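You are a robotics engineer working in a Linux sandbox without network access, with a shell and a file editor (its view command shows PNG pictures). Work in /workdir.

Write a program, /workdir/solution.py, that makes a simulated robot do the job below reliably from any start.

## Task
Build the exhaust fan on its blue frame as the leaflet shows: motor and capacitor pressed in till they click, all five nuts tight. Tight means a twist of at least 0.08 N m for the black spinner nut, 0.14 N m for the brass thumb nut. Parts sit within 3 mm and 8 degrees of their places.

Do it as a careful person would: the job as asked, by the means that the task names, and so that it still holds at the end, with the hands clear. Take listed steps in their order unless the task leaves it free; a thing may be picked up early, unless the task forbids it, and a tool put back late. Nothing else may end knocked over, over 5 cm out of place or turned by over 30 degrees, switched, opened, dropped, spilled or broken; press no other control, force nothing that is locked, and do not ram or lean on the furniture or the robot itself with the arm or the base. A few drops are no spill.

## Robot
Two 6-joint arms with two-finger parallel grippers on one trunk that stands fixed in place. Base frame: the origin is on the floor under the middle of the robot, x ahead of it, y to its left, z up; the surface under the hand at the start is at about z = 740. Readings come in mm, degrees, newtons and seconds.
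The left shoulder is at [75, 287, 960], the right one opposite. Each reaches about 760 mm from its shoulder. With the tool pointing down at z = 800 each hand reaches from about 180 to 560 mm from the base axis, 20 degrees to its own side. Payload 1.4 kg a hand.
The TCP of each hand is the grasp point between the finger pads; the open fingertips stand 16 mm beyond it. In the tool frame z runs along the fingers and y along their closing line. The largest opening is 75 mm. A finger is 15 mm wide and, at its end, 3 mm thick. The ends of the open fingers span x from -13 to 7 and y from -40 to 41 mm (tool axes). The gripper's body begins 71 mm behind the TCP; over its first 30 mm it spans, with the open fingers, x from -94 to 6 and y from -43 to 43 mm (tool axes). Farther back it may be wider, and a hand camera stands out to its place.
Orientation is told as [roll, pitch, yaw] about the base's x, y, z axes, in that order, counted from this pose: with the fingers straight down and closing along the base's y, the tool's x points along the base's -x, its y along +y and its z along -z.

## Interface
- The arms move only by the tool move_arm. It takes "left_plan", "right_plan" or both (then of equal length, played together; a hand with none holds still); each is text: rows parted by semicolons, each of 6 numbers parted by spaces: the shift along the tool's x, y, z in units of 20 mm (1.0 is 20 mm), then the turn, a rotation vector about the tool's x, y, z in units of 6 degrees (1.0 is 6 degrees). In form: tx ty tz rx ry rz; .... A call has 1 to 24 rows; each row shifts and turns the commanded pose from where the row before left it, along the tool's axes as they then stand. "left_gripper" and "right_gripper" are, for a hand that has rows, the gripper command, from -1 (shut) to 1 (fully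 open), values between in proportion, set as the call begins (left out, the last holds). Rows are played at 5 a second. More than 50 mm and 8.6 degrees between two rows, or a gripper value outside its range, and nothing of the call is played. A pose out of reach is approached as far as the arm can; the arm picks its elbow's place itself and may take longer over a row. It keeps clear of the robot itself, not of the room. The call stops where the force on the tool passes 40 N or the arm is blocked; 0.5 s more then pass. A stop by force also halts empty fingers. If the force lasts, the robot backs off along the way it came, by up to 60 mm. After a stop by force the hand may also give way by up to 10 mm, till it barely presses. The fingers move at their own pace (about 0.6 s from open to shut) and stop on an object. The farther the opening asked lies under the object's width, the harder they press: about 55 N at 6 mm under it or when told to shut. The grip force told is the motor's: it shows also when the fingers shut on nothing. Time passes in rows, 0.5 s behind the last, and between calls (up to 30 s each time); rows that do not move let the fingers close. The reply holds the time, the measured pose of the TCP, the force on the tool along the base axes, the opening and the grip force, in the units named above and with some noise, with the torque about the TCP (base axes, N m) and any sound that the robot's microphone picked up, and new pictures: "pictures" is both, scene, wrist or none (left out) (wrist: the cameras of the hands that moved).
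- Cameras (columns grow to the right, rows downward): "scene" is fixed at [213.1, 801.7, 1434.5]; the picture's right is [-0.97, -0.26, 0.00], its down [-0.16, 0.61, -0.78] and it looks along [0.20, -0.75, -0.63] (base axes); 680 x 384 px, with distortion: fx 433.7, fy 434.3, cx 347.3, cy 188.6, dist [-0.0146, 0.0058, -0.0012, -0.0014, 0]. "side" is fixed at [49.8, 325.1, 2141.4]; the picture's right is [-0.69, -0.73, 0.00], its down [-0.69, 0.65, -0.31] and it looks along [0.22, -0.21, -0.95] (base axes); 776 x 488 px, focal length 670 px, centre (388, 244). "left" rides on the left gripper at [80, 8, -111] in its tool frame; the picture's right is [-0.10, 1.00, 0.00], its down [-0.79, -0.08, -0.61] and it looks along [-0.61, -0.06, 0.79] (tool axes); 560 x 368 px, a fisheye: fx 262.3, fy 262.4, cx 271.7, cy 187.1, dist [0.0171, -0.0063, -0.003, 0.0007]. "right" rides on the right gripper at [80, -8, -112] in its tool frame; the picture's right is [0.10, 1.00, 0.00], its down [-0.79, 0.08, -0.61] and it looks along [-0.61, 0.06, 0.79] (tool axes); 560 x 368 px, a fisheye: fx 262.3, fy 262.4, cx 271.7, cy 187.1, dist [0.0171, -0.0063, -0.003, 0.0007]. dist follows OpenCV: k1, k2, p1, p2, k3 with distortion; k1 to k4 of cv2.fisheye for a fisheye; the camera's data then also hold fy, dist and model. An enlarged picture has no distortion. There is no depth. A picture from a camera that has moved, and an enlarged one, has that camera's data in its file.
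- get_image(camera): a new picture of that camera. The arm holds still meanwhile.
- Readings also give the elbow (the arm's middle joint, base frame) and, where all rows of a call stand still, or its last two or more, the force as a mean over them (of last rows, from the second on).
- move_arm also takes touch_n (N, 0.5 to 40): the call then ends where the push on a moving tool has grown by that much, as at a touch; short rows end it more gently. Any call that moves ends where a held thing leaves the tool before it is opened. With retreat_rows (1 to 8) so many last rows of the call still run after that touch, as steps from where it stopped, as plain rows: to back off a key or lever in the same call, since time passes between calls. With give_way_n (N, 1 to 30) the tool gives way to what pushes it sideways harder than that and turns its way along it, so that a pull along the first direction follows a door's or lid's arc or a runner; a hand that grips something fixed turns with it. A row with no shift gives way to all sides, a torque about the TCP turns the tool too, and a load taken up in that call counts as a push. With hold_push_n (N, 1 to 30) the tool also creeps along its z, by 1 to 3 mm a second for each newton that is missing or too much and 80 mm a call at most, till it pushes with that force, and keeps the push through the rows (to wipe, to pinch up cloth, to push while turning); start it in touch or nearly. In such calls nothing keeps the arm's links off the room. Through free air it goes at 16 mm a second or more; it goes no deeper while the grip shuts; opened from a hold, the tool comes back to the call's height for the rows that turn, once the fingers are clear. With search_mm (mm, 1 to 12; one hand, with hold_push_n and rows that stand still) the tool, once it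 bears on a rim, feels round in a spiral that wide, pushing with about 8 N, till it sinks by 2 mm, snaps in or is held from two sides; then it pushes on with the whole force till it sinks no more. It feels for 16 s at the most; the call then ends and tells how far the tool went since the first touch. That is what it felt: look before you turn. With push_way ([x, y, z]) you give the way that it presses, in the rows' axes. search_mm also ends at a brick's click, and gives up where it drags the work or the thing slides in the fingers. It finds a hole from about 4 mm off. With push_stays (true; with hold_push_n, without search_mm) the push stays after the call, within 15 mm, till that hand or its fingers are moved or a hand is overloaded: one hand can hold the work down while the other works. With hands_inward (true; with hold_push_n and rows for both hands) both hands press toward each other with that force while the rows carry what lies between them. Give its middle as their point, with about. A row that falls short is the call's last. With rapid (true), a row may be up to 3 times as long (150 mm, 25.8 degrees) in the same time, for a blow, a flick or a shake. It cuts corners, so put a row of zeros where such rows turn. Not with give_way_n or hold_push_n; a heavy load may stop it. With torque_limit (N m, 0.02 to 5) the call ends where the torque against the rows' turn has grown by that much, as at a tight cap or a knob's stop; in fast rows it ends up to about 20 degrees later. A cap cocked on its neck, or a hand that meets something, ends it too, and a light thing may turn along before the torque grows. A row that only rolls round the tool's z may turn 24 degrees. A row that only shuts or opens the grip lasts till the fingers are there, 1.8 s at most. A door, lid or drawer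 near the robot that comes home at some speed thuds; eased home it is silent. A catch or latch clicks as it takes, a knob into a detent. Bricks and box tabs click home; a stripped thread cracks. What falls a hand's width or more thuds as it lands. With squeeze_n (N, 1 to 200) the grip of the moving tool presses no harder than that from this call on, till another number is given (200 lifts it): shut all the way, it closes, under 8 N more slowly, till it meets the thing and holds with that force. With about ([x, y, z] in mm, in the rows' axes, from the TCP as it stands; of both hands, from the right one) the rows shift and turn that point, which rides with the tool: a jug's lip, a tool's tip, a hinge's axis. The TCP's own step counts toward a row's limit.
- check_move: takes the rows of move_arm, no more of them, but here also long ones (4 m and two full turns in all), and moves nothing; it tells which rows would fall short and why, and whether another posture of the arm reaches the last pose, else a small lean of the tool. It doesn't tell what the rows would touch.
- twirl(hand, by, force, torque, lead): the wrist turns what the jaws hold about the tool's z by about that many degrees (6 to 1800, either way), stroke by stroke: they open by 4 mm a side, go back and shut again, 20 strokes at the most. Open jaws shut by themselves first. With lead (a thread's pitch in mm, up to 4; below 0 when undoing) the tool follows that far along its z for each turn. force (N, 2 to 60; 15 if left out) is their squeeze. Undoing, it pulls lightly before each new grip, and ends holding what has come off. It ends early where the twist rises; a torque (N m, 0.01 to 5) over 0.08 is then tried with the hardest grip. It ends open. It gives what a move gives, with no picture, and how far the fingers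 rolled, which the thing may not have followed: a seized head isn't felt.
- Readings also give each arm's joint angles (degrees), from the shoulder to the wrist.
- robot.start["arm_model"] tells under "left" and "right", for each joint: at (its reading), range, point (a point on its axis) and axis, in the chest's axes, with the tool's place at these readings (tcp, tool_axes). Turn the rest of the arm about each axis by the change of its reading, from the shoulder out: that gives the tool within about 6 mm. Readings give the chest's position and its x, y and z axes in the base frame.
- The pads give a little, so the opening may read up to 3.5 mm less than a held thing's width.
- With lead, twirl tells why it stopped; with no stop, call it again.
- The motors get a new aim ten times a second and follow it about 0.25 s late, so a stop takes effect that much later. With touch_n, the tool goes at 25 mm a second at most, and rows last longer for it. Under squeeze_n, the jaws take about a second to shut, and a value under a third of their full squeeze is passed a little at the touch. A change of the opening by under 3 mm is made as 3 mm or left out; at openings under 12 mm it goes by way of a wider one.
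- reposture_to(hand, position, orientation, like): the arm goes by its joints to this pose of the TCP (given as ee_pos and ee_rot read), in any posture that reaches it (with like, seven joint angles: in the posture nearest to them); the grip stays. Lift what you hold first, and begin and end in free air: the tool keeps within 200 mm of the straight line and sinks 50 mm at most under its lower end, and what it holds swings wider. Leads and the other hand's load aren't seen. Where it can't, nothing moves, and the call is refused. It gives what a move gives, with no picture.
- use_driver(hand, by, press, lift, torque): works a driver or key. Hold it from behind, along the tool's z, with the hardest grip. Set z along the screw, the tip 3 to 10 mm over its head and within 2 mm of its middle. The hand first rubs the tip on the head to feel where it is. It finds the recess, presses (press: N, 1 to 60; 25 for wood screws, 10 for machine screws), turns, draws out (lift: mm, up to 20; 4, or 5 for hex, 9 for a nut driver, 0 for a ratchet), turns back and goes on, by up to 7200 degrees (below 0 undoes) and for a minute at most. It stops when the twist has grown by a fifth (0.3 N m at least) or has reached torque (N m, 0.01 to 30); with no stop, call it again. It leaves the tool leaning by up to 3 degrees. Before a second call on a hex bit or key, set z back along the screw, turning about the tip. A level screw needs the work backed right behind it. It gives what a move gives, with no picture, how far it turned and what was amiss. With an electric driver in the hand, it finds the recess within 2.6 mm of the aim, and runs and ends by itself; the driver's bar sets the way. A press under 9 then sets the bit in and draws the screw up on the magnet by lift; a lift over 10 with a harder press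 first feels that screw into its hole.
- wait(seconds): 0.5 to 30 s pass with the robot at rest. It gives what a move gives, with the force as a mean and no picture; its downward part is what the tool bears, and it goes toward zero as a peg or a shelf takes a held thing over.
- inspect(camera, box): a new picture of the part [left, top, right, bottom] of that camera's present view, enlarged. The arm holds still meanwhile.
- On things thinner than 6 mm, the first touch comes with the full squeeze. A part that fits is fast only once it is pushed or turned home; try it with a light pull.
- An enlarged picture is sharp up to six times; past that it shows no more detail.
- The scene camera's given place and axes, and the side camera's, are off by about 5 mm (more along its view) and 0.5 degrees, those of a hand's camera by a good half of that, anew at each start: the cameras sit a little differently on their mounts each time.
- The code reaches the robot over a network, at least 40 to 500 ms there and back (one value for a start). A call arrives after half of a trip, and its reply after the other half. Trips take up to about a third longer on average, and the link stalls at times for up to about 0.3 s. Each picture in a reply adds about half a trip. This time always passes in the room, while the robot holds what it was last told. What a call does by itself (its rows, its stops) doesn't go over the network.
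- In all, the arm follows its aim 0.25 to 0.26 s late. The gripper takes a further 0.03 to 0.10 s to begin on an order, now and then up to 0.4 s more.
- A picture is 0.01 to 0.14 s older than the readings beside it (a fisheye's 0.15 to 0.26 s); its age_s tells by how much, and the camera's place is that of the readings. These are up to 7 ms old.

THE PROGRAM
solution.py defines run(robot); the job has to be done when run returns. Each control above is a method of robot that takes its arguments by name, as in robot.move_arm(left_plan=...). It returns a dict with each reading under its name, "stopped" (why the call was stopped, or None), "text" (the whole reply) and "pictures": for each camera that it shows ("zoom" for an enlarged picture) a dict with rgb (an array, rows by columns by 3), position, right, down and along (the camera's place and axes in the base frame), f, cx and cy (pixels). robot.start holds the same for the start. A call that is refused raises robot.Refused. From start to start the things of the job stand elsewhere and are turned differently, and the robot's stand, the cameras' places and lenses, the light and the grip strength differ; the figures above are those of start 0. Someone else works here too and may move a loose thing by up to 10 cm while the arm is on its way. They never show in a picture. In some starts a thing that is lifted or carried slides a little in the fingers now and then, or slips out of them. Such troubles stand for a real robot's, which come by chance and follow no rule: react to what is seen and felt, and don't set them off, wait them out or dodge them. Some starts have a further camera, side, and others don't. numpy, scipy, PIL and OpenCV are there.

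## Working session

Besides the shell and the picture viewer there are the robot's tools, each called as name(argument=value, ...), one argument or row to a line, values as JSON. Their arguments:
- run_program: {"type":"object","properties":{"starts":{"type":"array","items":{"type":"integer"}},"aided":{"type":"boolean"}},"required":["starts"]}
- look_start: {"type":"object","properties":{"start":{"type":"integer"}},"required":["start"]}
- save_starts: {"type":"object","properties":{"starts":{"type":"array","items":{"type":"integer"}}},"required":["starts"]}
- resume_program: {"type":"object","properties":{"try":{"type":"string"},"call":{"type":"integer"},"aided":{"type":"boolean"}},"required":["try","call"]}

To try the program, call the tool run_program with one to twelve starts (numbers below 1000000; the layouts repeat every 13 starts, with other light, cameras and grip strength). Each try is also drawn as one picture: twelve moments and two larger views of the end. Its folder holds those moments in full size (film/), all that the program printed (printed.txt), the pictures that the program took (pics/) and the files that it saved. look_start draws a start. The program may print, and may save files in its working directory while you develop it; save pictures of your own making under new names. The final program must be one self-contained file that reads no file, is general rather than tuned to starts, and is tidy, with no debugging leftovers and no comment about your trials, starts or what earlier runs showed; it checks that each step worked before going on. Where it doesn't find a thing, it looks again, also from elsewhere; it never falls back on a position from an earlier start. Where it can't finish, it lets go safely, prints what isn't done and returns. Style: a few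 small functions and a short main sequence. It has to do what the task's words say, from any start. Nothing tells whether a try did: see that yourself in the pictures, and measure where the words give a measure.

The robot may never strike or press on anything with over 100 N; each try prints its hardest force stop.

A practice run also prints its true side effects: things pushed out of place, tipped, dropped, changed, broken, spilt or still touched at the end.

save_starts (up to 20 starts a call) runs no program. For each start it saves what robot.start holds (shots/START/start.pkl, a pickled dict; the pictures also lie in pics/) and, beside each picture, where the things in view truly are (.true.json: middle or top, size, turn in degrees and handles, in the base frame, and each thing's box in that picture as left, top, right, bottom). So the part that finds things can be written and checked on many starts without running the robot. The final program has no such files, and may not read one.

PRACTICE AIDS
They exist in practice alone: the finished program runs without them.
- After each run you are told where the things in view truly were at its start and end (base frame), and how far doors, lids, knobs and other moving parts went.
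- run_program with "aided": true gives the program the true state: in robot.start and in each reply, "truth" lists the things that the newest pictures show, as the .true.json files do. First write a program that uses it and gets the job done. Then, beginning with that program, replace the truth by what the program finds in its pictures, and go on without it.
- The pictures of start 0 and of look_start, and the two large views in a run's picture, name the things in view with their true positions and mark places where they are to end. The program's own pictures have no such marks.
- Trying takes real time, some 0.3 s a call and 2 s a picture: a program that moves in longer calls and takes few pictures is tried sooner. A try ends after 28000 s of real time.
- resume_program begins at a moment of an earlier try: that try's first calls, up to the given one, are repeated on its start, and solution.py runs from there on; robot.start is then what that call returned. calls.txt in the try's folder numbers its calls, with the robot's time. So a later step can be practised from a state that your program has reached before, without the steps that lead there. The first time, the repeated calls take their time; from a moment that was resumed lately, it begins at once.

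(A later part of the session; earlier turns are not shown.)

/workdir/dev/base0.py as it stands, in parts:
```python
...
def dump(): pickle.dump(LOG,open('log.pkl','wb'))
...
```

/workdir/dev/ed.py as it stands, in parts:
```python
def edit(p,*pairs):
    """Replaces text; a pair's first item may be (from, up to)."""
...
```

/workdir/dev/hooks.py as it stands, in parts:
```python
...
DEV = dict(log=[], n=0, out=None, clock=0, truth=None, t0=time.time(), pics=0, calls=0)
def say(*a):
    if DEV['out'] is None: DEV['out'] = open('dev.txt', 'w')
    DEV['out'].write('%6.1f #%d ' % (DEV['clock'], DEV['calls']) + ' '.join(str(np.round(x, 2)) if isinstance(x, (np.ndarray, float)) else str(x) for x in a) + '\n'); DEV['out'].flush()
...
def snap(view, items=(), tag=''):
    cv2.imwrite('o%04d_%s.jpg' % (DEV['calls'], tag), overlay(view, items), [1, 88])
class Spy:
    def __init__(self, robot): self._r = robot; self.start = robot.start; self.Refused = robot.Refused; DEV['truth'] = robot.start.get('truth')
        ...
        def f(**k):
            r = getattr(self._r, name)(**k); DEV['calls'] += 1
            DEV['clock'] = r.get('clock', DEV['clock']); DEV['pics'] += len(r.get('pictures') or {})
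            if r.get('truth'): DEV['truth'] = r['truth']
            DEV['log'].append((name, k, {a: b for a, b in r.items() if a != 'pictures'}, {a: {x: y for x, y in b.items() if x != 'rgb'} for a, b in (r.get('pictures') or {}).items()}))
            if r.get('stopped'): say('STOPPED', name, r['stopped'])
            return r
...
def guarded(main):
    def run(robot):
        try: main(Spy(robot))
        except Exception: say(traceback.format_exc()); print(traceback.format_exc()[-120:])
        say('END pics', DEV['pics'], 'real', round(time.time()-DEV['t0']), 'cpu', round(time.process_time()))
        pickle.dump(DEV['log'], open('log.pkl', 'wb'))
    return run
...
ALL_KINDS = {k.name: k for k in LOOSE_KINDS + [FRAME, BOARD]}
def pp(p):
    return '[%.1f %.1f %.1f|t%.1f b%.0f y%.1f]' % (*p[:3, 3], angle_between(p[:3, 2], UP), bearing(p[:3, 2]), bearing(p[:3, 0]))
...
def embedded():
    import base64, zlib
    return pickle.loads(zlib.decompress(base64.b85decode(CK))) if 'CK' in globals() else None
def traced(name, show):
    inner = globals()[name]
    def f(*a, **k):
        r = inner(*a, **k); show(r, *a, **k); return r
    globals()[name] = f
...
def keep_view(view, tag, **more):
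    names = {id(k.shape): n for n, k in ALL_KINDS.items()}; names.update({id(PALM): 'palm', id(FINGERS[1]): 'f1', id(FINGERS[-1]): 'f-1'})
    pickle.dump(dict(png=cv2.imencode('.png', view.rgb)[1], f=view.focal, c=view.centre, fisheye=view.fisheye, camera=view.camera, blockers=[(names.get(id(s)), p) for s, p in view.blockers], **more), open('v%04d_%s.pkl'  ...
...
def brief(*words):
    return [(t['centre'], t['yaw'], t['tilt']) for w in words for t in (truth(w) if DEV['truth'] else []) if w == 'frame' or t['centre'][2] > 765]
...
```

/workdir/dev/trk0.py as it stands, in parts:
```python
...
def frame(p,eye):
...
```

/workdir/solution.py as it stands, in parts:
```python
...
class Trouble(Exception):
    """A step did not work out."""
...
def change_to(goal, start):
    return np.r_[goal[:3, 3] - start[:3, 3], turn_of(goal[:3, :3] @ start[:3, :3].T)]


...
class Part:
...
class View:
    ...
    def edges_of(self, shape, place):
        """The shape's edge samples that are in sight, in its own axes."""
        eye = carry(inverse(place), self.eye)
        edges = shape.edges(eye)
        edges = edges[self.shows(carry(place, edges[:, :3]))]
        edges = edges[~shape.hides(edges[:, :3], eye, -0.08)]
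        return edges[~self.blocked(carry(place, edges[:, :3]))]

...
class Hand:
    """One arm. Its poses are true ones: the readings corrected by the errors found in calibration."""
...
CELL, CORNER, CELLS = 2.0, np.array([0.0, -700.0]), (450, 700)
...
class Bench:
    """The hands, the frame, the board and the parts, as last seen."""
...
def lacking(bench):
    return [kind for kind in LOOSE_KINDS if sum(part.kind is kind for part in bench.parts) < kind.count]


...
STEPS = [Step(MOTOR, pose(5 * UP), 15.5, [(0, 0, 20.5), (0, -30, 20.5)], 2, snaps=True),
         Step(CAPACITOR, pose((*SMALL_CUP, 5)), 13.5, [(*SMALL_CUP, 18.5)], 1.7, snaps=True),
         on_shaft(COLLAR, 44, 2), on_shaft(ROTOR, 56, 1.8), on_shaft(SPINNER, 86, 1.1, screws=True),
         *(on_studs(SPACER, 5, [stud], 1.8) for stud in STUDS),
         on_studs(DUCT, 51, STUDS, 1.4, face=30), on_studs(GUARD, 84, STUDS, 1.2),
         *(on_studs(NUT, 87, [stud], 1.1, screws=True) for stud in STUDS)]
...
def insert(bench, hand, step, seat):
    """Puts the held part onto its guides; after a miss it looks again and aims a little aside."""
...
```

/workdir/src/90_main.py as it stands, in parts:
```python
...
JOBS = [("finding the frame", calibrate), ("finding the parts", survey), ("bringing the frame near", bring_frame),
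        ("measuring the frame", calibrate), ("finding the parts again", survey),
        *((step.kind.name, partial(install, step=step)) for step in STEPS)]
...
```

```bash
cd /workdir && cat src/82_handle.py src/86_install.py src/88_screw.py
```

```text
# ---------------------------------------------------------------- picking up and setting down

def picture_of(bench, hand, points, *without):
    view = hand.zoom(points)
    view.blockers += bench.blockers(*without)
    return view


def sight(bench, hand, thing, reach):
    """Looks at a thing from where the hand is, and notes its pose. Tells if it is there."""
    view = picture_of(bench, hand, around(thing.points[::5], reach), thing)
    guess = raised(thing.place, bench.floor(thing.middle) - thing.points[:, 2].min())
    place, mark = examine(thing.kind, view, [guess], reach)
    if mark > 0.35:
        bench.put(thing, place)
    return mark > 0.35


def sight_load(hand, view):
    """Notes how the held part sits between the fingers; it may have slid or swung. Tells how well it showed."""
    part, tool = hand.load, hand.tool
    view = copy(view)
    view.blockers = hand_shapes(tool, hand.opening)
    doubt, axes = [2, 1, 2, 1.5, 3, 1.5], tool[:3, :3]
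    place, share = fit_well(part.shape, tool @ part.held, view, doubt, 14, axes)
    if share < 0.55:
        ray = unit(hand.mount[:3, 3] * [-1, 0, -1])
        guesses = [tool @ pose(depth * ray, turn(y=swing)) @ part.held
                   for depth in range(-8, 21, 4) for swing in range(-36, 37, 6)]
        for guess in slide(part.shape, guesses, view, 18, ways=view.camera[:3, :2].T)[:5]:
            other, other_share = fit_well(part.shape, guess, view, doubt, 9, axes)
            if other_share > share + 0.05 and abs(change_to(other, place)[:3] @ axes[:, 1]) < 4:
                place, share = other, other_share
    if share > 0.35:
        part.held = inverse(tool) @ place
    return share


def load_points(hand):
    return around(carry(hand.tool @ hand.load.held, hand.load.shape.points[::5]), 10)


def way_out(tool):
    """The direction that is as nearly upward as the fingers can go without moving sideways."""
    return unit(UP - tool[2, 1] * tool[:3, 1])


def backed_off(tool, distance):
    return moved(tool, distance * way_out(tool))


def standing_off(bench, hand, tool, opening):
    """The pose backed off so far that the fingers meet nothing when the arm arrives a little wide of it."""
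    relief = bench.reliefs()[2]
    for distance in range(40, 140, 5):
        fingers = carry(backed_off(tool, distance), finger_points(opening))
        if (fingers[:, 2] - relief[cells_of(fingers)]).min() > 14:
            break
    return within_reach(hand, backed_off(tool, distance))


def grasp(plan, place):
    """Comes down from just above the part, and shuts the fingers on it."""
    hand, part, tool = plan.hand, plan.part, place @ plan.grip
    hand.sink_to(tool, 1.2, way_out(tool))
    held = inverse(hand.tool) @ place
    held[1, 3] = inverse(plan.grip)[1, 3]
    hand.stay(opening=0)
    hand.stay()
    hand.load, hand.plan, part.held = part, plan, held
    if not hand.holds():
        raise Trouble("the fingers missed the %s" % part.kind.name)


def pick(bench, plan):
    """Takes the part. Tells if it did: one that lies otherwise than planned needs a new plan."""
    hand, part, planned = plan.hand, plan.part, plan.part.place
    above = standing_off(bench, hand, planned @ plan.grip, plan.opening)
    travel(hand, above, opening=plan.opening)
    for within, reach in ((3, 20), (1.5, 5)):
        hand.settle(above, within)
        if not sight(bench, hand, part, reach):
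            raise Trouble("the %s is not where it was" % part.kind.name)
        above = backed_off(part.place @ plan.grip, 17)
        if abs(change_to(part.place, planned)).max() > 12 or hand.slack(above) < 3:
            return False
    grasp(plan, part.place)
    hand.shift(40 * UP, 10)
    hand.check_load()
    return True


def let_go(bench, hand):
    hand.relax()
    part, hand.load = hand.load, None
    bench.put(part, hand.tool @ part.held if part.seat is None else bench.frame.place @ part.seat)
    part.held = None
    hand.stay(opening=hand.plan.opening)


def set_down(bench, plan):
    hand, part = plan.hand, plan.part
    travel(hand, raised(plan.goal, 35) @ inverse(part.held))
    sight_load(hand, hand.zoom(load_points(hand)))
    hand.sink_to(raised(plan.goal, 5) @ inverse(part.held), 2)
    hand.shift(-14 * UP, 3, touch_n=5)
    hand.check_load()
    let_go(bench, hand)
    bench.put(part, plan.goal)
    hand.move(standing_off(bench, hand, hand.tool, plan.opening), 10)
    if not sight(bench, hand, part, 10):
        raise Trouble("the %s did not stay where it was put" % part.kind.name)


def fetch(bench, part, goals, symmetry, **wishes):
    """Gets the part into a hand that can take it to one of the goals, setting it down on the way if need be."""
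    for _ in range(7):
        plan = plan_move(bench, part, goals, symmetry, **wishes)
        make_way(bench, plan.hand)
        if pick(bench, plan):
            if plan.final:
                return plan
            set_down(bench, plan)
    raise Trouble("the %s could not be brought into reach" % part.kind.name)


# ---------------------------------------------------------------- bringing the frame within reach

def stud_points(frame):
    return carry(frame, [(*stud, 0) for stud in STUDS])


def covers(frame, points, margin):
    return abs(carry(inverse(frame), points)[..., :2]).max(-1) < 80 + margin


def choose_site(bench):
    """A place for the frame at which a hand can stand upright over every stud, with little in the way."""
    light = [part for part in bench.parts if part.kind not in (DUCT, GUARD, SPACER)]
    room = bench.room(bench.frame, *light) * (bench.heights(bench.frame, *light) == TABLE)
    plate = np.array(list(itertools.product(np.linspace(-80, 80, 17), np.linspace(-80, 80, 17), [0])))
    outlines = [part.points[::10] for part in light]

    def cost(site):
        far = {side: norm((stud_points(site) - SHOULDER[side])[:, :2], 1) for side in SHOULDER}
        strain = {side: np.maximum(far[side] - 400, 0) ** 2 / 1000 + NEVER * (far[side] > 450) for side in far}
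        gap = room[cells_of(carry(site, plate))].min()
        if gap < 8:
            return NEVER
        return (np.minimum(strain["right"], strain["left"] + 2).sum() + max(far["right"].mean() - 450, 0) / 10
                + max(far["left"].mean() - 450, 0) / 10 + max(25 - gap, 0) / 4 + max(260 - stud_points(site)[:, 0].min(), 0) / 12
                + sum(2 * covers(site, outline, 12).any() for outline in outlines))

    sites = [pose((x, y, TABLE), turn(z=yaw)) for x in range(260, 421, 10) for y in range(-200, 201, 10)
             for yaw in range(0, 90, 15)]
    site = min(sites, key=cost)
    if cost(site) >= NEVER:
        raise Trouble("there is no room to work on the frame")
    return site


def bring_frame(bench):
    site = choose_site(bench)

    def in_the_way(points):
        return covers(site, points, 25) | covers(bench.frame.place, points, 10)

    for part in bench.parts:
        if covers(site, part.points, 12).any():
            rotation = np.eye(3) if part.tilt < 20 else part.place[:3, :3]
            spots = [resting(part.kind, spot, rotation) for spot in free_spots(bench, part, in_the_way)]
            set_down(bench, fetch(bench, part, spots, 0, keep_clear=in_the_way))
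    set_down(bench, fetch(bench, bench.frame, [site], 90))


# ---------------------------------------------------------------- building parts in

@dataclass(eq=False)
class Step:
    kind: Kind
    seat: np.ndarray  # the part's pose in the frame's axes
    entry: float  # how far above its seat the part meets the rim or the tips that guide it
    guides: list  # where that happens, in the frame's axes
    leeway: float  # how far aside it still finds its way in
    snaps: bool = False
    screws: bool = False

    @property
    def stall(self):
        """How far above its seat a light push leaves the part."""
        return self.entry - LEAD_IN if self.screws else 4 * self.snaps


def on_shaft(kind, z, leeway, **rest):
    return Step(kind, pose(z * UP), SHAFT_TOP - z, [(0, 0, SHAFT_TOP)], leeway, **rest)


def on_studs(kind, z, studs, leeway, face=0.0, **rest):
    tips = [(*stud, STUD_TOP) for stud in studs]
    return Step(kind, pose((*np.mean(studs, 0), z)), STUD_TOP - z - face, tips, leeway, **rest)


STEPS = [Step(MOTOR, pose(5 * UP), 15.5, [(0, 0, 20.5), (0, -30, 20.5)], 2, snaps=True),
         Step(CAPACITOR, pose((*SMALL_CUP, 5)), 13.5, [(*SMALL_CUP, 18.5)], 1.7, snaps=True),
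         on_shaft(COLLAR, 44, 2), on_shaft(ROTOR, 56, 1.8), on_shaft(SPINNER, 86, 1.1, screws=True),
         *(on_studs(SPACER, 5, [stud], 1.8) for stud in STUDS),
         on_studs(DUCT, 51, STUDS, 1.4, face=30), on_studs(GUARD, 84, STUDS, 1.2),
         *(on_studs(NUT, 87, [stud], 1.1, screws=True) for stud in STUDS)]
LEAD_IN = 5.0  # how far a nut drops over the tip of its thread
WIND_UP = np.array([0.5, 0, 0, 0, -1.1, 1.4])  # the joints that a descent hardly moves start it from this far aside
TRIALS = [(0, 0, 0), (0, 0, 0), (1, 0, 0), (-1, 0, 0), (0, 1, 0.5), (0, -1, -0.5), (0, 0, 0), (0, 0, 0.7), (0, 0, -0.7),
          (1.8, 0, 0), (-1.8, 0, 0), (0, 0, 0)]  # aside from where the camera sees the place: along x, along y, about z


def over_seat(bench, hand, seat, height):
    """The tool pose that has the held part so high above its seat."""
    return bench.frame.place @ raised(seat, height) @ inverse(hand.load.held)


def height_over(bench, hand, seat):
    hand.check_load()
    return (inverse(bench.frame.place @ seat) @ hand.tool @ hand.load.held)[2, 3]


def refit(shape, guess, views, reach, swing, doubt):
    """Fits a big upright shape that may have been shifted by reach and turned by swing."""
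    best = fit(shape, guess, views, doubt, 12)
    if best[1] < 0.65:
        for start in slide(shape, [guess @ spun(yaw) for yaw in range(-swing, swing + 1, 3)], views[0], reach)[:4]:
            best = max(best, fit(shape, start, views, doubt, 10), key=lambda result: result[1])
    return best


def follow_frame(bench, hand, views, reach=10, swing=9):
    """Notes the frame's pose; once the duct hides most of it, by way of the duct. Tells how well it showed."""
    def unhide(*things):
        for view in views:
            view.blockers = hand.view_blockers() + bench.blockers(*things)

    frame, spinner, duct = bench.frame, bench.built_in(SPINNER), bench.built_in(DUCT)
    shape, doubt = FRAME_WITH_SPINNER if spinner else FRAME.shape, [4, 4, 2, 0.5, 0.5, 3]
    if duct:
        unhide(frame, duct)
        place, share = refit(DUCT.shape, duct.place, views, reach, swing, doubt)
        bench.put(frame, place @ inverse(duct.seat) if share > 0.4 else frame.place)
        unhide(frame)
        place = fit(FRAME.shape, frame.place, views, [1.5, 1.5, 0.15, 0.05, 0.05, 0.7], 9)[0]
    else:
        unhide(frame, spinner)
        if len(views[0].edges_of(FRAME.shape, frame.place)) < 90:  # too little of it shows to tell height and turn
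            doubt, swing = [3, 3, 0.4, 0.15, 0.15, 0.25], 0
        place, share = refit(shape, frame.place, views, reach, swing, doubt)
    if share < 0.4:
        raise Trouble("the frame is not where it was")
    bench.put(frame, place)
    return share


def sight_work(bench, hand, step):
    """Looks at the held part and its place together, and notes the poses of both."""
    hand.check_load()
    whole = hand.zoom(bench.frame.points[::5])
    close = hand.zoom(np.vstack([load_points(hand), around(carry(bench.frame.place, step.guides), 6)]))
    sight_load(hand, close)
    follow_frame(bench, hand, [whole, close])


def run_in(hand, tool, height, trail):
    """Comes steadily down to the pose from a height above it. Every joint is made to slide the same way each time,
    so that it trails its aim by about the same angle."""
    path = np.array([hand.joints(raised(tool, up)) for up in np.linspace(height, 0, int(height / 2.2) + 1)])
    path = np.vstack([path[0], path]) + trail
    path[:3] += np.outer([1, 1, 0.4], WIND_UP)
    hand.play(path)
    hand.check_load()


def rehearse(hand, tool, trails):
    """Runs in to a pose in free air, and adds to the list by how much the joints trailed."""
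    trail = np.mean(trails[-4:], 0) if trails else joints_for(hand.side, hand.aim) - hand.angles
    run_in(hand, tool, 8, trail)
    trails.append(trail + hand.joints(tool) - hand.angles)


def lower(bench, hand, step, seat):
    """Lowers the held part along its guides. Tells if it went in as far as a light push takes it."""
    for _ in range(3):
        if not step.stall + 2 < height_over(bench, hand, seat) < step.entry - 3:
            break
        hand.shift((step.stall - 2.5 - height_over(bench, hand, seat)) * UP, 5, touch_n=13)
    return height_over(bench, hand, seat) < step.stall + 2


def insert(bench, hand, step, seat):
    """Puts the held part onto its guides; after a miss it looks again and aims a little aside."""
    def at(gap):
        return over_seat(bench, hand, seat, step.entry + gap)

    if step.kind.pinch_aside:  # the part is so wide that it has to be held aside for a sight of the frame
        travel(hand, hover(hand, at(30) @ pose(hand.load.held[:3, 3] * [0, 1.4, 0])))
        follow_frame(bench, hand, [hand.zoom(bench.frame.points[::5])])
    travel(hand, at(28))
    sight_work(bench, hand, step)
    trails = []
    rehearse(hand, at(13), trails)
    for x, y, z in TRIALS:
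        rehearse(hand, at(13), trails)
        sight_work(bench, hand, step)
        aside = np.r_[hand.tool[:2, :2] @ (x, y), 0, 0, 0, z * (len(step.guides) > 1)] * step.leeway
        run_in(hand, moved(at(-6.5) @ hand.load.held, aside) @ inverse(hand.load.held), 22, np.mean(trails[-4:], 0))
        if lower(bench, hand, step, seat):
            return
        hand.shift((step.entry + 13 - height_over(bench, hand, seat) - hand.strain[2]) * UP, 6)
    raise Trouble("the %s does not go in" % step.kind.name)


def press_home(bench, hand, seat):
    for _ in range(10):
        if hand.clicked or hand.force[2] > 32 or hand.shift(-3 * UP, 4):
            break
    if not hand.clicked and height_over(bench, hand, seat) > 0:
        raise Trouble("the %s did not click home" % hand.load.kind.name)


# ---------------------------------------------------------------- screwing a nut down

ROLL = 110  # a stroke runs from this angle before the middle of the wrist's roll to as far beyond
SNUG, TIGHT, FIRM = 0.15, 0.32, 0.25  # N m: the rise that ends a stroke; readings that show a nut to be tight
THREAD_TURNS, PITCH = 6, 1.0
NUT_IN_FINGERS = pose((0, 0, FINGERTIP + 5.5), FINGERS_DOWN)


def mid_roll(hand, place):
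    """The nut's pose, spun to where the wrist that holds it is at the middle of its roll."""
    for _ in range(3):
        place = place @ spun(hand.joints(place @ inverse(hand.load.held))[5])
    return place


def rolled(hand, middle):
    return -bearing((inverse(middle) @ hand.tool @ hand.load.held)[:, 0])


def roll_pose(hand, middle, angle):
    return middle @ spun(-angle) @ inverse(hand.load.held)


def sweep(hand, middle, start, end, speed, **options):
    """Sets the grip and rolls about the nut's axis, by speed degrees a row."""
    angles = np.linspace(start, end, int(abs(end - start) / speed) + 2)
    path = np.array([hand.joints(roll_pose(hand, middle, angle)) for angle in angles])
    rows = path[1:] + FRICTION_TRAIL * np.tanh(np.diff(path, axis=0) / 0.1)
    return hand.play([joints_for(hand.side, hand.aim), *rows], rapid=True, **options)


def swing_back(hand, place):
    """Opens the fingers and takes them back to the start of a stroke, centred on the nut. Gives the roll's middle."""
    hand.load.held = NUT_IN_FINGERS
    middle = mid_roll(hand, place)
    sweep(hand, middle, rolled(hand, middle), -ROLL, 20, opening=hand.load.kind.width + 17)
    aim = hand.aim
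    hand.settle(roll_pose(hand, middle, rolled(hand, middle)), 2.5, 2)
    hand.aim = aim  # the correction then stays in the strokes that follow
    return middle


def proves_tight(hand, middle):
    """Turns on in small steps while the twist is watched; at worst the frame turns along."""
    for angle in range(-ROLL, 20 - ROLL, 4):
        sweep(hand, raised(middle, -2), angle, angle + 4, 2.1, opening=0)
        hand.check_load()
        if hand.twist > TIGHT:
            return True
    return hand.twist > FIRM


def axis_of_stroke(before, after):
    """Where the nut stands: midway between the fingers, and as far along the pads after a stroke as before it."""
    (along, across, _, end), (first_along, _, _, start) = after[:2].T, before[:2].T
    return np.linalg.solve([across, along - first_along], [across @ end, along @ end - first_along @ start])


def screw_down(bench, hand, seat, turns):
    foot = pose((*(hand.tool @ hand.load.held)[:2, 3], (bench.frame.place @ seat)[2, 3]))
    middle, to_go, snug = mid_roll(hand, raised(foot, turns * PITCH)), 360 * turns, False
    for _ in range(20):
        if snug and proves_tight(hand, middle):
            return
        before, start = hand.tool, rolled(hand, middle)
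        snug = sweep(hand, middle, start, ROLL, 16 if to_go > 600 else 7, opening=0, torque_limit=SNUG)
        hand.check_load()
        to_go -= rolled(hand, middle) - start
        if rolled(hand, middle) - start > 100:
            foot[:2, 3] += 0.7 * (axis_of_stroke(before, hand.tool) - foot[:2, 3])
        middle = swing_back(hand, raised(foot, max(to_go, 0) * PITCH / 360))
    raise Trouble("the %s does not get tight" % hand.load.kind.name)
```

```bash
cd /workdir && cat src/90_main.py dev/hooks.py dev/lib.py dev/build.sh dev/ed.py dev/log.py dev/mont.py; cat exp/e8.py exp/e10.py
```

```text
# ---------------------------------------------------------------- one step of the leaflet

def awkwardness(bench, step, hand, tools):
    """Costs for grips that turn the camera from the frame, and for those that cannot roll all round a nut."""
    behind = ((bench.frame.place[:3, 3] - tools[..., :3, 3]) * tools[..., :3, 0])[..., :2].sum(-1)
    stiff = (tools[..., 2, 2] > -0.999) | (hand.joints(tools)[..., 2].min(-1, keepdims=True) < JOINT_LOW[2] + 4)
    return 0.04 * np.maximum(behind + 30, 0) + NEVER * step.screws * stiff


def put_in(bench, step):
    """Fetches a part and puts it on its guides. Gives the hand, which still holds it."""
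    if not bench.loose(step.kind):
        raise Trouble("no %s was found" % step.kind.name)
    part = min(bench.loose(step.kind), key=lambda part: norm(part.middle - bench.frame.middle))
    goal = bench.frame.place @ step.seat
    plan = fetch(bench, part, [goal], step.kind.symmetry, rise=step.entry + 20, dislike=partial(awkwardness, bench, step))
    seat, plan.hand.clicked = step.seat @ inverse(goal) @ plan.goal, False
    insert(bench, plan.hand, step, seat)
    part.seat, part.step = seat, step
    return plan.hand


def take_hold_again(bench, part):
    """Grips a part that is on its guides but not yet fast."""
    plan = plan_move(bench, part, [part.place], 360, dislike=partial(awkwardness, bench, part.step))
    hand = plan.hand
    make_way(bench, hand)
    travel(hand, raised(part.place, 45) @ plan.grip, opening=plan.opening)
    follow_frame(bench, hand, [hand.zoom(bench.frame.points[::5])])
    hand.settle(raised(part.place, 22) @ plan.grip, 1.5)
    grasp(plan, raised(part.place, part.step.stall / 2))
    return hand


def check_seat(bench, hand, part):
    """Looks whether a part sits in its place."""
    view = hand.zoom(np.vstack([around(bench.frame.points[::5], 15), part.points]))
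    follow_frame(bench, hand, [view], 20, 21)
    view.blockers = hand.view_blockers() + bench.blockers(part)
    place, share = fit(part.shape, part.place, [view], [0.7, 0.7, 4, 0.5, 0.5, 2], 8)
    if share < 0.25 or abs(change_to(place, part.place)[2]) > 4:
        part.seat = part.step = None
        raise Trouble("the %s is not in its place" % part.kind.name)


def install(bench, step):
    begun = next((part for part in bench.built if part.step is step), None)
    if begun and not (step.snaps or step.screws):
        return
    hand = take_hold_again(bench, begun) if begun else put_in(bench, step)
    part = hand.load
    if step.snaps:
        press_home(bench, hand, part.seat)
    if step.screws:
        screw_down(bench, hand, part.seat, THREAD_TURNS / 2 if begun else THREAD_TURNS)
    let_go(bench, hand)
    hand.shift(45 * UP)
    check_seat(bench, hand, part)


# ---------------------------------------------------------------- after a mishap

def free_hand(bench, hand):
    """Sets down what the hand still carries, and takes it up and aside."""
    hand.rest()
    if hand.holds() and hand.load.seat is None:
        with suppress(Trouble):
            set_down(bench, plan_unloading(bench, hand.plan))
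    if hand.load:
        let_go(bench, hand)
    park(hand)


def find_frame(bench):
    """Looks for the frame round the place where it was last known to be."""
    near = bench.frame.place
    for how, hand in itertools.product(SURVEY_LOOKS, bench.hands[::1 if near[1, 3] > 0 else -1]):
        bench.put(bench.frame, pose((*near[:2, 3], TABLE), turn(z=bearing(near[:, 0]))))
        make_way(bench, hand)
        look(hand, bench.frame.place[:3, 3], *how)
        with suppress(Trouble):
            follow_frame(bench, hand, [hand.zoom(around(bench.frame.points[::5], 90))], 120, 45)
            if follow_frame(bench, hand, [hand.zoom(around(bench.frame.points[::5], 10))]) > 0.55:
                return
    raise Trouble("the frame was not found")


def take_stock(bench):
    for hand in bench.hands:
        free_hand(bench, hand)
    if bench.stations:
        find_frame(bench)
        survey(bench)


def persevere(bench, job):
    """Does a job; after each mishap it looks at everything anew and tries again. Gives the trouble if it has to give up."""
    last = None
    for _ in range(5):
        try:
            if last:
                take_stock(bench)
            job(bench)
            return None
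        except Trouble as trouble:
            last = trouble
    return last


# ---------------------------------------------------------------- the whole job

JOBS = [("finding the frame", calibrate), ("finding the parts", survey), ("bringing the frame near", bring_frame),
        ("measuring the frame", calibrate), ("finding the parts again", survey),
        *((step.kind.name, partial(install, step=step)) for step in STEPS)]


def run(robot):
    bench = Bench([Hand(robot, side) for side in SHOULDER])
    for k, (name, job) in enumerate(JOBS):
        trouble = persevere(bench, job)
        if trouble:
            print("Stopped, because %s. Not done: %s." % (trouble, ", ".join(name for name, _ in JOBS[k:])))
            break
    else:
        print("The fan is built.")
    for hand in bench.hands:
        with suppress(Trouble):
            free_hand(bench, hand)


# ================================================================ DEV HOOKS (not in the final file)
import pickle, time, traceback, os
np.set_printoptions(precision=2, suppress=True, linewidth=220)
DEV = dict(log=[], n=0, out=None, clock=0, truth=None, t0=time.time(), pics=0, calls=0)
def say(*a):
    if DEV['out'] is None: DEV['out'] = open('dev.txt', 'w')
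    DEV['out'].write('%6.1f #%d ' % (DEV['clock'], DEV['calls']) + ' '.join(str(np.round(x, 2)) if isinstance(x, (np.ndarray, float)) else str(x) for x in a) + '\n'); DEV['out'].flush()
def overlay(view, items, gamma=0.7):
    im = (255*(view.rgb[..., ::-1]/255.)**gamma).astype(np.uint8).copy()
    for k, (shape, place) in enumerate(items):
        e = view.edges_of(shape, place)
        if len(e):
            for u in view.pixels(carry(place, e[:, :3])):
                cv2.circle(im, tuple((u*16).astype(int)), 12, [(0,255,0),(255,0,255),(0,255,255),(255,255,0)][k%4], -1, cv2.LINE_AA, 4)
    return im
def snap(view, items=(), tag=''):
    cv2.imwrite('o%04d_%s.jpg' % (DEV['calls'], tag), overlay(view, items), [1, 88])
class Spy:
    def __init__(self, robot): self._r = robot; self.start = robot.start; self.Refused = robot.Refused; DEV['truth'] = robot.start.get('truth')
    def __getattr__(self, name):
        def f(**k):
            r = getattr(self._r, name)(**k); DEV['calls'] += 1
            DEV['clock'] = r.get('clock', DEV['clock']); DEV['pics'] += len(r.get('pictures') or {})
            if r.get('truth'): DEV['truth'] = r['truth']
            DEV['log'].append((name, k, {a: b for a, b in r.items() if a != 'pictures'}, {a: {x: y for x, y in b.items() if x != 'rgb'} for a, b in (r.get('pictures') or {}).items()}))
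            if r.get('stopped'): say('STOPPED', name, r['stopped'])
            return r
        return f
def truth(word):
    return [t for t in DEV['truth'] if word in t['name']]
def extra(r):
    """The reply's text without the readings."""
    return ' | '.join(l for l in r['text'].split('\n') if not l.startswith(('left_', 'right_', 'chest', 'clock')))
def guarded(main):
    def run(robot):
        try: main(Spy(robot))
        except Exception: say(traceback.format_exc()); print(traceback.format_exc()[-120:])
        say('END pics', DEV['pics'], 'real', round(time.time()-DEV['t0']), 'cpu', round(time.process_time()))
        pickle.dump(DEV['log'], open('log.pkl', 'wb'))
    return run
KIND_WORDS = {'rotor': ROTOR, 'guard': GUARD, 'duct': DUCT, 'motor': MOTOR, 'spacer': SPACER, 'capacitor': CAPACITOR, 'spinner': SPINNER, 'thumb': NUT, 'collar': COLLAR}
ALL_KINDS = {k.name: k for k in LOOSE_KINDS + [FRAME, BOARD]}
def pp(p):
    return '[%.1f %.1f %.1f|t%.1f b%.0f y%.1f]' % (*p[:3, 3], angle_between(p[:3, 2], UP), bearing(p[:3, 2]), bearing(p[:3, 0]))
def checkpoint(bench, tag):
    def part(p): return None if p is None else (p.kind.name, {k: v for k, v in vars(p).items() if k != 'kind'})
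    hands = [dict({k: v for k, v in vars(h).items() if k not in ('robot', 'reply', 'load', 'lens')}, lens=dict(h.lens, rgb=h.lens['rgb'].shape)) for h in bench.hands]
    state = dict(hands=hands, frame=part(bench.frame), board=part(bench.board), parts=[part(p) for p in bench.parts], bare=np.packbits(bench.bare), calls=DEV['calls'],
                 reply={k: v for k, v in max((h.reply for h in bench.hands), key=lambda r: r['clock']).items() if k not in ('pictures', 'truth')})
    pickle.dump(state, open('ck_%d_%s.pkl' % (DEV['calls'], tag), 'wb')); say('CHECKPOINT', tag)
def restore(robot, state):
    def part(p): return None if p is None else Part(ALL_KINDS[p[0]], **p[1])
    hands = []
    for d in state['hands']:
        h = Hand.__new__(Hand); vars(h).update(d); h.robot = robot; h.reply = state['reply']; h.load = None; h.at_rest = False; h.clicked = False; h.gains = d.get('gains', np.ones(3)); h.lens = dict(h.lens, rgb=np.zeros(h.lens['rgb'], np.uint8)); hands.append(h); h.angles = d.get('angles', joints_for(h.side, h.reading))
    bench = Bench(hands, None); bench.frame = part(state['frame']); bench.board = part(state['board']); bench.parts = [part(p) for p in state['parts']]
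    for p in bench.parts:
        if p.held is not None: min(hands, key=lambda h: abs(h.opening - p.kind.width) + norm(h.tool[:3, 3] - bench.frame.middle) / 20).load = p
    bench.bare = np.unpackbits(state['bare'])[:CELLS[0]*CELLS[1]].reshape(CELLS) > 0; DEV['calls'] = state['calls']
    return bench
def embedded():
    import base64, zlib
    return pickle.loads(zlib.decompress(base64.b85decode(CK))) if 'CK' in globals() else None
def traced(name, show):
    inner = globals()[name]
    def f(*a, **k):
        r = inner(*a, **k); show(r, *a, **k); return r
    globals()[name] = f
def show_plan(p, *a, **k):
    t = p.part.place @ p.grip; u = p.goal @ p.grip
    say('PLAN', p.part.kind.name, p.hand.side, 'final' if p.final else 'via', pp(p.part.place), '->', pp(p.goal), 'w', p.width, 'lean %.0f -> %.0f' % (angle_between(t[:3, 2], -UP), angle_between(u[:3, 2], -UP)), 'j', p.hand.joints(t).round(), p.hand.joints(u).round())
traced('plan_move', show_plan)
def keep_view(view, tag, **more):
    names = {id(k.shape): n for n, k in ALL_KINDS.items()}; names.update({id(PALM): 'palm', id(FINGERS[1]): 'f1', id(FINGERS[-1]): 'f-1'})
    pickle.dump(dict(png=cv2.imencode('.png', view.rgb)[1], f=view.focal, c=view.centre, fisheye=view.fisheye, camera=view.camera, blockers=[(names.get(id(s)), p) for s, p in view.blockers], **more), open('v%04d_%s.pkl' % (DEV['calls'], tag), 'wb'))
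def show_examine(r, kind, view, guesses, *a):
    say('  examine', kind.name, 'mark %.2f' % r[1], None if r[0] is None else pp(r[0]), '' if r[0] is None or len(guesses) > 1 else 'moved %s' % change_to(r[0], guesses[0]).round(1))
    if r[1] < DEV.get('keep', 0.62): keep_view(view, 'ex', kind=kind.name, guesses=guesses, args=a, result=r)
    if DEV.get('snaps', 1): snap(view, [(kind.shape, guesses[0] if r[0] is None else r[0])], kind.name.split()[0])
traced('examine', show_examine)
def show_load(r, hand, view):
    if r < DEV.get('keep', 0.62): keep_view(view, 'load', kind=hand.load.kind.name, tool=hand.tool, held=hand.load.held, opening=hand.opening, mount=hand.mount)
    if DEV.get('snaps', 1): v = copy(view); v.blockers = hand_shapes(hand.tool, hand.opening); snap(v, [(hand.load.shape, hand.tool @ hand.load.held)], 'load')
traced('sight_load', show_load)
traced('sight_load', lambda r, hand, view: say('  load share %.2f' % r, 'held', hand.load.held[:3, 3], turn_of(hand.load.held @ np.diag([-1, 1, -1, 1])), 'width', hand.opening))
traced('pick', lambda r, bench, plan: r and say('  picked', plan.part.kind.name, 'width', plan.hand.opening, 'force', plan.hand.force, 'held', plan.part.held[:3, 3], 'nominal', inverse(plan.grip)[:3, 3]))
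def truth_bench(robot, hands, F):
    """A bench from the true state, with lying parts looked at."""
    bench = Bench(hands, F); T = []
    for h in hands: park(h)
    robot.get_image(camera='scene'); lists = [robot.start['truth'], DEV['truth']]
    for h in hands:
        look(h, (380, 200 if h.side == 'left' else -200, TABLE), 380); h.wide_view(); lists.append(DEV['truth']); park(h)
    for t in sum(map(list, lists), []):
        if not any(t['name'] == u['name'] and norm(np.subtract(t['centre'], u['centre'])) < 8 for u in T): T.append(t)
    shift = (F[:3, 3] - [t for t in T if 'frame' in t['name']][0]['centre']) * [1, 1, 0]
    for t in T:
        k = [KIND_WORDS[w] for w in KIND_WORDS if w in t['name']]
        if not k: continue
        k = k[0]; c = np.array(t['centre']) + shift
        place = pose((*c[:2], t['foot_top_z'][0]), turn(z=t['yaw']))
        if t['tilt'] > 20:
            h = hands[int(c[1] < 0)]; look(h, c, 230); v = h.zoom(around(c[None], k.shape.reach + 20))
            place, _ = examine(k, v, list(resting_poses(k, v, min((b.mean(0) for b in blobs(v.colours[k.colour])[:3]), key=lambda m: norm(m - v.pixels(c)[0])), TABLE)), 20 if k is MOTOR else 14); park(h)
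        bench.parts.append(Part(k, place))
    row = np.array([p.place[:3, 3] for p in bench.loose(SPACER)])
    bench.board = Part(BOARD, pose((row[:, 0].mean() - 45, row[:, 1].mean(), TABLE)))
    bench.bare = (GROUND[..., 0] > row[:, 0].mean() - 165) & (GROUND[..., 0] < 620) & (abs(GROUND[..., 1]) < 350)
    return bench

_sink = Hand.sink_to
def sink_traced(self, tool, *a, **k):
    n = DEV['calls']; _sink(self, tool, *a, **k); say('  sink', DEV['calls'] - n, 'left', change_to(tool, self.tool))
Hand.sink_to = sink_traced

def rel(bench, hand, seat):
    p = inverse(bench.frame.place @ seat) @ hand.tool @ hand.load.held
    return 'rel %s %s F %s strain %s w %.1f' % (p[:3, 3].round(1), turn_of(p).round(1), hand.force, hand.strain[:3].round(1), hand.opening)
def brief(*words):
    return [(t['centre'], t['yaw'], t['tilt']) for w in words for t in (truth(w) if DEV['truth'] else []) if w == 'frame' or t['centre'][2] > 765]
_lower = lower
def lower(bench, hand, step, seat):
    say('  RAN IN', step.kind.name, 'entry', step.entry, rel(bench, hand, seat)); r = _lower(bench, hand, step, seat); say('  LOWER', 'in' if r else 'MISS', rel(bench, hand, seat), 'clicked' * hand.clicked); return r
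_follow = follow_frame
def follow_frame(bench, hand, views, *a):
    old = bench.frame.place
    try: r = _follow(bench, hand, views, *a)
    except Trouble:
        keep_view(views[0], 'frame', frame=old); snap(views[0], [(FRAME.shape, old)], 'lost'); raise
    say('  frame share %.2f' % r, 'moved', change_to(bench.frame.place, old).round(1), pp(bench.frame.place), brief('frame'))
    if r < 0.55: keep_view(views[0], 'frame', frame=old)
    if DEV.get('snaps', 1):
        for k, v in enumerate(views): snap(v, [(FRAME_WITH_SPINNER if bench.built_in(SPINNER) else FRAME.shape, bench.frame.place)], 'frame%d' % k)
    return r
traced('press_home', lambda r, bench, hand, seat: say('  PRESSED', hand.clicked, rel(bench, hand, seat)))
def show_sweep(r, hand, middle, start, end, speed, **o):
    if end > start: p = inverse(middle) @ hand.tool @ hand.load.held; say('    sweep %.0f->%.0f v%.0f' % (start, rolled(hand, middle), speed), p[:3, 3].round(1), 'Tz', hand.twist, 'w', hand.opening, 'STOP' * bool(r), hand.reply.get('heard') or '')
traced('sweep', show_sweep)
traced('install', lambda r, bench, step: say('INSTALLED', step.kind.name, brief(step.kind.name.split()[0], 'frame')))
traced('rehearse', lambda r, hand, tool, trails: say('  rehearse off', change_to(hand.tool, tool).round(1), 'trail', trails[-1]))
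"""Loads src/*.py into this namespace (dev only) and adds drawing helpers."""
import glob as _g, pickle, os, sys, time
for _f in sorted(_g.glob('/workdir/src/*.py')): exec(compile(open(_f).read(), _f, 'exec'))
np.set_printoptions(precision=2, suppress=True, linewidth=200)
def overlay(view, items, sc=1, gamma=0.7):
    im = (255*(view.rgb[..., ::-1]/255.)**gamma).astype(np.uint8)
    im = cv2.resize(im, None, fx=sc, fy=sc, interpolation=cv2.INTER_CUBIC)
    for k, (shape, place) in enumerate(items):
        e = view.edges_of(shape, place)
        if len(e):
            for u in view.pixels(carry(place, e[:, :3])):
                cv2.circle(im, tuple((((u+.5)*sc-.5)*16).astype(int)), 12, [(0,255,0),(255,0,255),(0,255,255),(255,255,0)][k%4], -1, cv2.LINE_AA, 4)
    return im
def sheet(ims, cols=3, out='/workdir/v/m.png', size=None):
    if size: ims = [cv2.resize(i, None, fx=size/max(i.shape[:2]), fy=size/max(i.shape[:2]), interpolation=cv2.INTER_AREA) for i in ims]
    H = max(i.shape[0] for i in ims); W = max(i.shape[1] for i in ims)
    ims = [cv2.copyMakeBorder(i, 0, H-i.shape[0], 0, W-i.shape[1], 0) for i in ims]
    ims += [ims[0]*0]*(-len(ims) % cols)
    cv2.imwrite(out, np.vstack([np.hstack(ims[i:i+cols]) for i in range(0, len(ims), cols)]))
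def label(im, s, y=14):
    cv2.putText(im, str(s), (3, y), 0, .5, (0, 0, 0), 3); cv2.putText(im, str(s), (3, y), 0, .5, (0, 255, 255), 1); return im
def load_ck(path):
    src=open('/workdir/dev/hooks.py').read(); g=globals()
    a=src.index('def restore'); b=src.index('def embedded')
    g['ALL_KINDS']={k.name:k for k in LOOSE_KINDS+[FRAME,BOARD]}; g['DEV']={}
    exec(src[a:b],g); a=src.index('def pp'); exec(src[a:src.index('def checkpoint')],g)
    return g['restore'](None,pickle.load(open(path,'rb')))
def load_view(path):
    d=pickle.load(open(path,'rb')); S={k.name:k.shape for k in LOOSE_KINDS+[FRAME,BOARD]}; S.update({'palm':PALM,'f1':FINGERS[1],'f-1':FINGERS[-1]})
    pic=dict(rgb=cv2.imdecode(d['png'],1),f=d['f'][0],fy=d['f'][1],cx=d['c'][0],cy=d['c'][1])
    if d['fisheye'] is not None: pic.update(model='fisheye',dist=d['fisheye'])
    if 'kind' in d: d['kind']={k.name:k for k in LOOSE_KINDS+[FRAME,BOARD]}[d['kind']]
    return View(pic,d['camera'],[(S[n],p) for n,p in d['blockers'] if n]),d
#!/bin/bash
# usage: dev/build.sh [experiment.py [checkpoint.pkl]]   (no argument: the plain final file)
cd /workdir
if [ -z "$1" ]; then cat src/*.py > solution.py; else cat src/*.py dev/hooks.py "$1" > solution.py; fi
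if [ -n "$2" ]; then python3 -c "
import base64,zlib,sys
print('CK=%r'%base64.b85encode(zlib.compress(open(sys.argv[1],'rb').read())))" "$2" >> solution.py; fi
python3 -m py_compile solution.py && wc -l solution.py
def edit(p,*pairs):
    """Replaces text; a pair's first item may be (from, up to)."""
    p='/workdir/'+p; s=open(p).read()
    for a,b in pairs:
        if isinstance(a,tuple):
            i=s.index(a[0]); j=len(s) if a[1] is None else s.index(a[1],i); s=s[:i]+b+s[j:]
        else:
            assert a in s,(p,a); s=s.replace(a,b)
    open(p,'w').write(s)
import sys,pickle,numpy as np
np.set_printoptions(precision=1,suppress=True,linewidth=200)
run,a,b=sys.argv[1],int(sys.argv[2]),int(sys.argv[3]); off=int(sys.argv[4]) if len(sys.argv)>4 else 0
L=pickle.load(open(f'runs/{run}/log.pkl','rb'))
for i,(n,k,r,p) in enumerate(L,1+off):
    if a<=i<=b:
        s='left' if 'left_plan' in k or k.get('camera')=='left' or k.get('hand')=='left' else 'right'
        o={x:y for x,y in k.items() if not x.endswith('plan')}
        if n=='move_arm':
            rows=np.array([[float(v) for v in q.split()] for q in k[s+'_plan'].split(';')]); o['n']=len(rows); o['sum']=(rows.sum(0)*[20,20,20,6,6,6]).round(1).tolist()
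        if s+'_ee_pos' in r: print(i,r['clock'],n[:5],s[0],o,r[s+'_ee_pos'],r[s+'_ee_rot'],'F',r[s+'_ft_force'],'T',r[s+'_wrist_torque'],'w',r[s+'_width'],r['stopped'] or '')
        else: print(i,n,o,[(q['position'],q.get('age_s')) for q in p.values()])
        ex=[l for l in r['text'].split('\n') if l and not l.startswith(('left_','right_','chest','clock','truth')) and 'it has an f' not in l and 'joints allow' not in l]
        if ex: print('     ',' | '.join(ex)[:500])
import sys, cv2, numpy as np
out=sys.argv[1]; cols=int(sys.argv[2]); sc=float(sys.argv[3]); fs=sys.argv[4:]
ims=[]
for f in fs:
    im=cv2.imread(f)
    if sc!=1: im=cv2.resize(im,None,fx=sc,fy=sc,interpolation=cv2.INTER_CUBIC if sc>1 else cv2.INTER_AREA)
    cv2.putText(im,f.split('/')[-1][:-4],(3,14),0,0.45,(0,255,255),1); ims.append(im)
h=max(i.shape[0] for i in ims); w=max(i.shape[1] for i in ims)
rows=(len(ims)+cols-1)//cols
M=np.zeros((rows*h,cols*w,3),np.uint8)
for k,i in enumerate(ims): M[k//cols*h:k//cols*h+i.shape[0],k%cols*w:k%cols*w+i.shape[1]]=i
cv2.imwrite(out,M)
def show_back(r, hand, place):
    hand.robot.get_image(camera=hand.side); t=truth('frame')[0]; nuts=[(u['centre'],u['yaw']) for u in truth('thumb') if u['centre'][2]>800]
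    say('      back', (inverse(r)@hand.tool@hand.load.held)[:3,3].round(1), t['centre'], t['yaw'], nuts[-1:])
traced('swing_back', show_back)
def main(robot):
    bench=restore(robot,embedded())
    for k in range(len(bench.built),len(STEPS)):
        install(bench,STEPS[k]); checkpoint(bench,'s%d'%k)
        if k==12: break
run=guarded(main)
# calibration + survey, with all views kept and the result compared with the truth
DEV['keep']=2; DEV['snaps']=0; ALL={}
def note_truth():
    for t in DEV['truth'] or []: ALL[(t['name'],tuple(np.round(np.array(t['centre'])/4)))]=t
_scan=scan
def scan(bench,hand,finds):
    spot=hand.tool[:3,3].round()
    w=hand.wide_view
    def kept():
        v=w(); note_truth(); keep_view(v,'wide',spot=spot,truth=DEV['truth'],frame=bench.frame.place); return v
    hand.wide_view=kept; say('SCAN',hand.side,spot); _scan(bench,hand,finds); del hand.wide_view
_kv=keep_view
def keep_view(view,tag,**more): _kv(view,tag+('_'+more['kind'].split()[0] if 'kind' in more else ''),**more)
_refit=refit
def refit(shape,guess,views,*a):
    r=_refit(shape,guess,views,*a)
    if shape is BOARD.shape: say('BOARD %.2f'%r[1],pp(guess),pp(r[0])); _kv(views[0],'board',guess=guess,result=r)
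    return r
def main(robot):
    note_truth(); hands=[Hand(robot,s) for s in SHOULDER]; F=calibrate(hands); say('CAL',pp(F),*[h.errors for h in hands])
    bench=Bench(hands,F); survey(bench); checkpoint(bench,'survey'); pickle.dump(list(ALL.values()),open('truth.pkl','wb'))
    say('LACKING',[k.name for k in lacking(bench)])
run=guarded(main)
```

```bash
cd /workdir && python3 - <<'EOF'
import sys; sys.path.insert(0,'dev')
from ed import edit
edit('dev/hooks.py',
(("def checkpoint","def embedded"), '''def checkpoint(bench, tag):
    def part(p): return None if p is None else (p.kind.name, dict({k: v for k, v in vars(p).items() if k != 'kind'}, step=None if p.step is None else STEPS.index(p.step)))
    hands = [dict({k: v for k, v in vars(h).items() if k not in ('robot', 'reply', 'load', 'lens', 'plan')}, lens=dict(h.lens, rgb=h.lens['rgb'].shape)) for h in bench.hands]
    state = dict(hands=hands, frame=part(bench.frame), board=part(bench.board), parts=[part(p) for p in bench.parts], bare=np.packbits(bench.bare), calls=DEV['calls'], job=DEV.get('job', 0),
                 stations=[[(h.side, a, s) for h, a, s in st] for st in bench.stations],
                 reply={k: v for k, v in max((h.reply for h in bench.hands), key=lambda r: r['clock']).items() if k not in ('pictures', 'truth')})
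    pickle.dump(state, open('ck_%d_%s.pkl' % (DEV['calls'], tag), 'wb')); say('CHECKPOINT', tag)
def restore(robot, state):
    def part(p): return None if p is None else Part(ALL_KINDS[p[0]], **dict(p[1], step=None if p[1].get('step') is None else STEPS[p[1]['step']]))
    hands = []
    for d in state['hands']:
        h = Hand.__new__(Hand); vars(h).update(d); h.robot = robot; h.reply = state['reply']; h.load = h.plan = None; h.at_rest = False; h.clicked = False; h.gains = d.get('gains', np.ones(3)); h.lens = dict(h.lens, rgb=np.zeros(h.lens['rgb'], np.uint8)); hands.append(h)
    bench = Bench.__new__(Bench); Bench.__init__(bench, hands); bench.frame = part(state['frame']); bench.board = part(state['board']); bench.parts = [part(p) for p in state['parts']]
    bench.stations = [[(hands[int(s == 'right')], a, v) for s, a, v in st] for st in state.get('stations', [])]
    bench.bare = np.unpackbits(state['bare'])[:CELLS[0]*CELLS[1]].reshape(CELLS) > 0; DEV['calls'] = state['calls']; DEV['job'] = state.get('job', 0)
    return bench
'''),
(("def truth_bench","\n_sink ="), ''),
("traced('install', lambda r, bench, step: say('INSTALLED', step.kind.name, brief(step.kind.name.split()[0], 'frame')))\n", ''),
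)
open('dev/hooks.py','a').write('''
def _trouble(self, msg): Exception.__init__(self, msg); say('TROUBLE', msg, [f.name for f in traceback.extract_stack()[-9:-1] if f.name not in ('f', 'logged')]); DEV['troubles'] = DEV.get('troubles', []) + ['#%d %s' % (DEV['calls'], msg[:50])]
Trouble.__init__ = _trouble
traced('solve_errors', lambda r, hands, stations: say('  cal', len(stations[-1]), stations[-1][-1][0].side, pp(r[0]), 'miss %.1f' % r[1]))
traced('choose_site', lambda r, bench: say('SITE', pp(r)))
traced('set_down', lambda r, bench, plan: say('  SET DOWN', plan.part.kind.name, pp(plan.part.place), 'off', change_to(plan.part.place, plan.goal).round(1)))
traced('take_stock', lambda r, bench: say('TOOK STOCK', pp(bench.frame.place) if bench.stations else '', 'lacking', [k.name for k in lacking(bench)]))
_fit = fit
def fit(shape, guess, views, doubt, *a, **k):
    r = _fit(shape, guess, views, doubt, *a, **k)
    if list(doubt[:3]) == [0.7, 0.7, 4]:
        say('  SEAT share %.2f' % r[1], change_to(r[0], guess).round(1), len(views[0].edges_of(shape, guess))); snap(views[0], [(shape, r[0])], 'seat'); keep_view(views[0], 'seat', guess=guess)
    return r
_persevere = persevere
def persevere(bench, job):
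    k = DEV.get('job', 0); name = ALL_JOBS[k][0]; say('JOB', k, name)
    r = _persevere(bench, job); DEV['job'] = k + 1
    if job is survey: say('PARTS', 'lacking', [k.name for k in lacking(bench)], *['\\n      %s %s' % (p.kind.name, pp(p.place)) for p in bench.things])
    if job is calibrate: say('ERRORS', *[h.errors for h in bench.hands])
    say('DONE' if r is None else 'FAILED', name, brief(name.split()[0], 'frame'))
    if r is None: checkpoint(bench, 'j%d' % (k + 1))
    if k + 1 >= DEV.get('last', 99) or len(DEV.get('troubles', [])) > DEV.get('patience', 99): return r or 'dev stop'
    return r
ALL_JOBS = list(JOBS)
_run = run
def whole(robot):
    global Bench, Hand
    ck = embedded()
    if ck:
        bench = restore(robot, ck); JOBS[:ck['job']] = []; Bench = lambda hands: bench; Hand = lambda *a: None
    _run(robot); print(DEV.get('troubles', []))
''')
EOF
cat > exp/e11.py <<'EOF'
DEV['patience']=4
run=guarded(whole)
EOF
dev/build.sh exp/e11.py && python3 -c "
import solution; print('ok', len(solution.JOBS))"; python3 -m pyflakes solution.py 2>/dev/null | head
```

```text
2142 solution.py
ok 20
```

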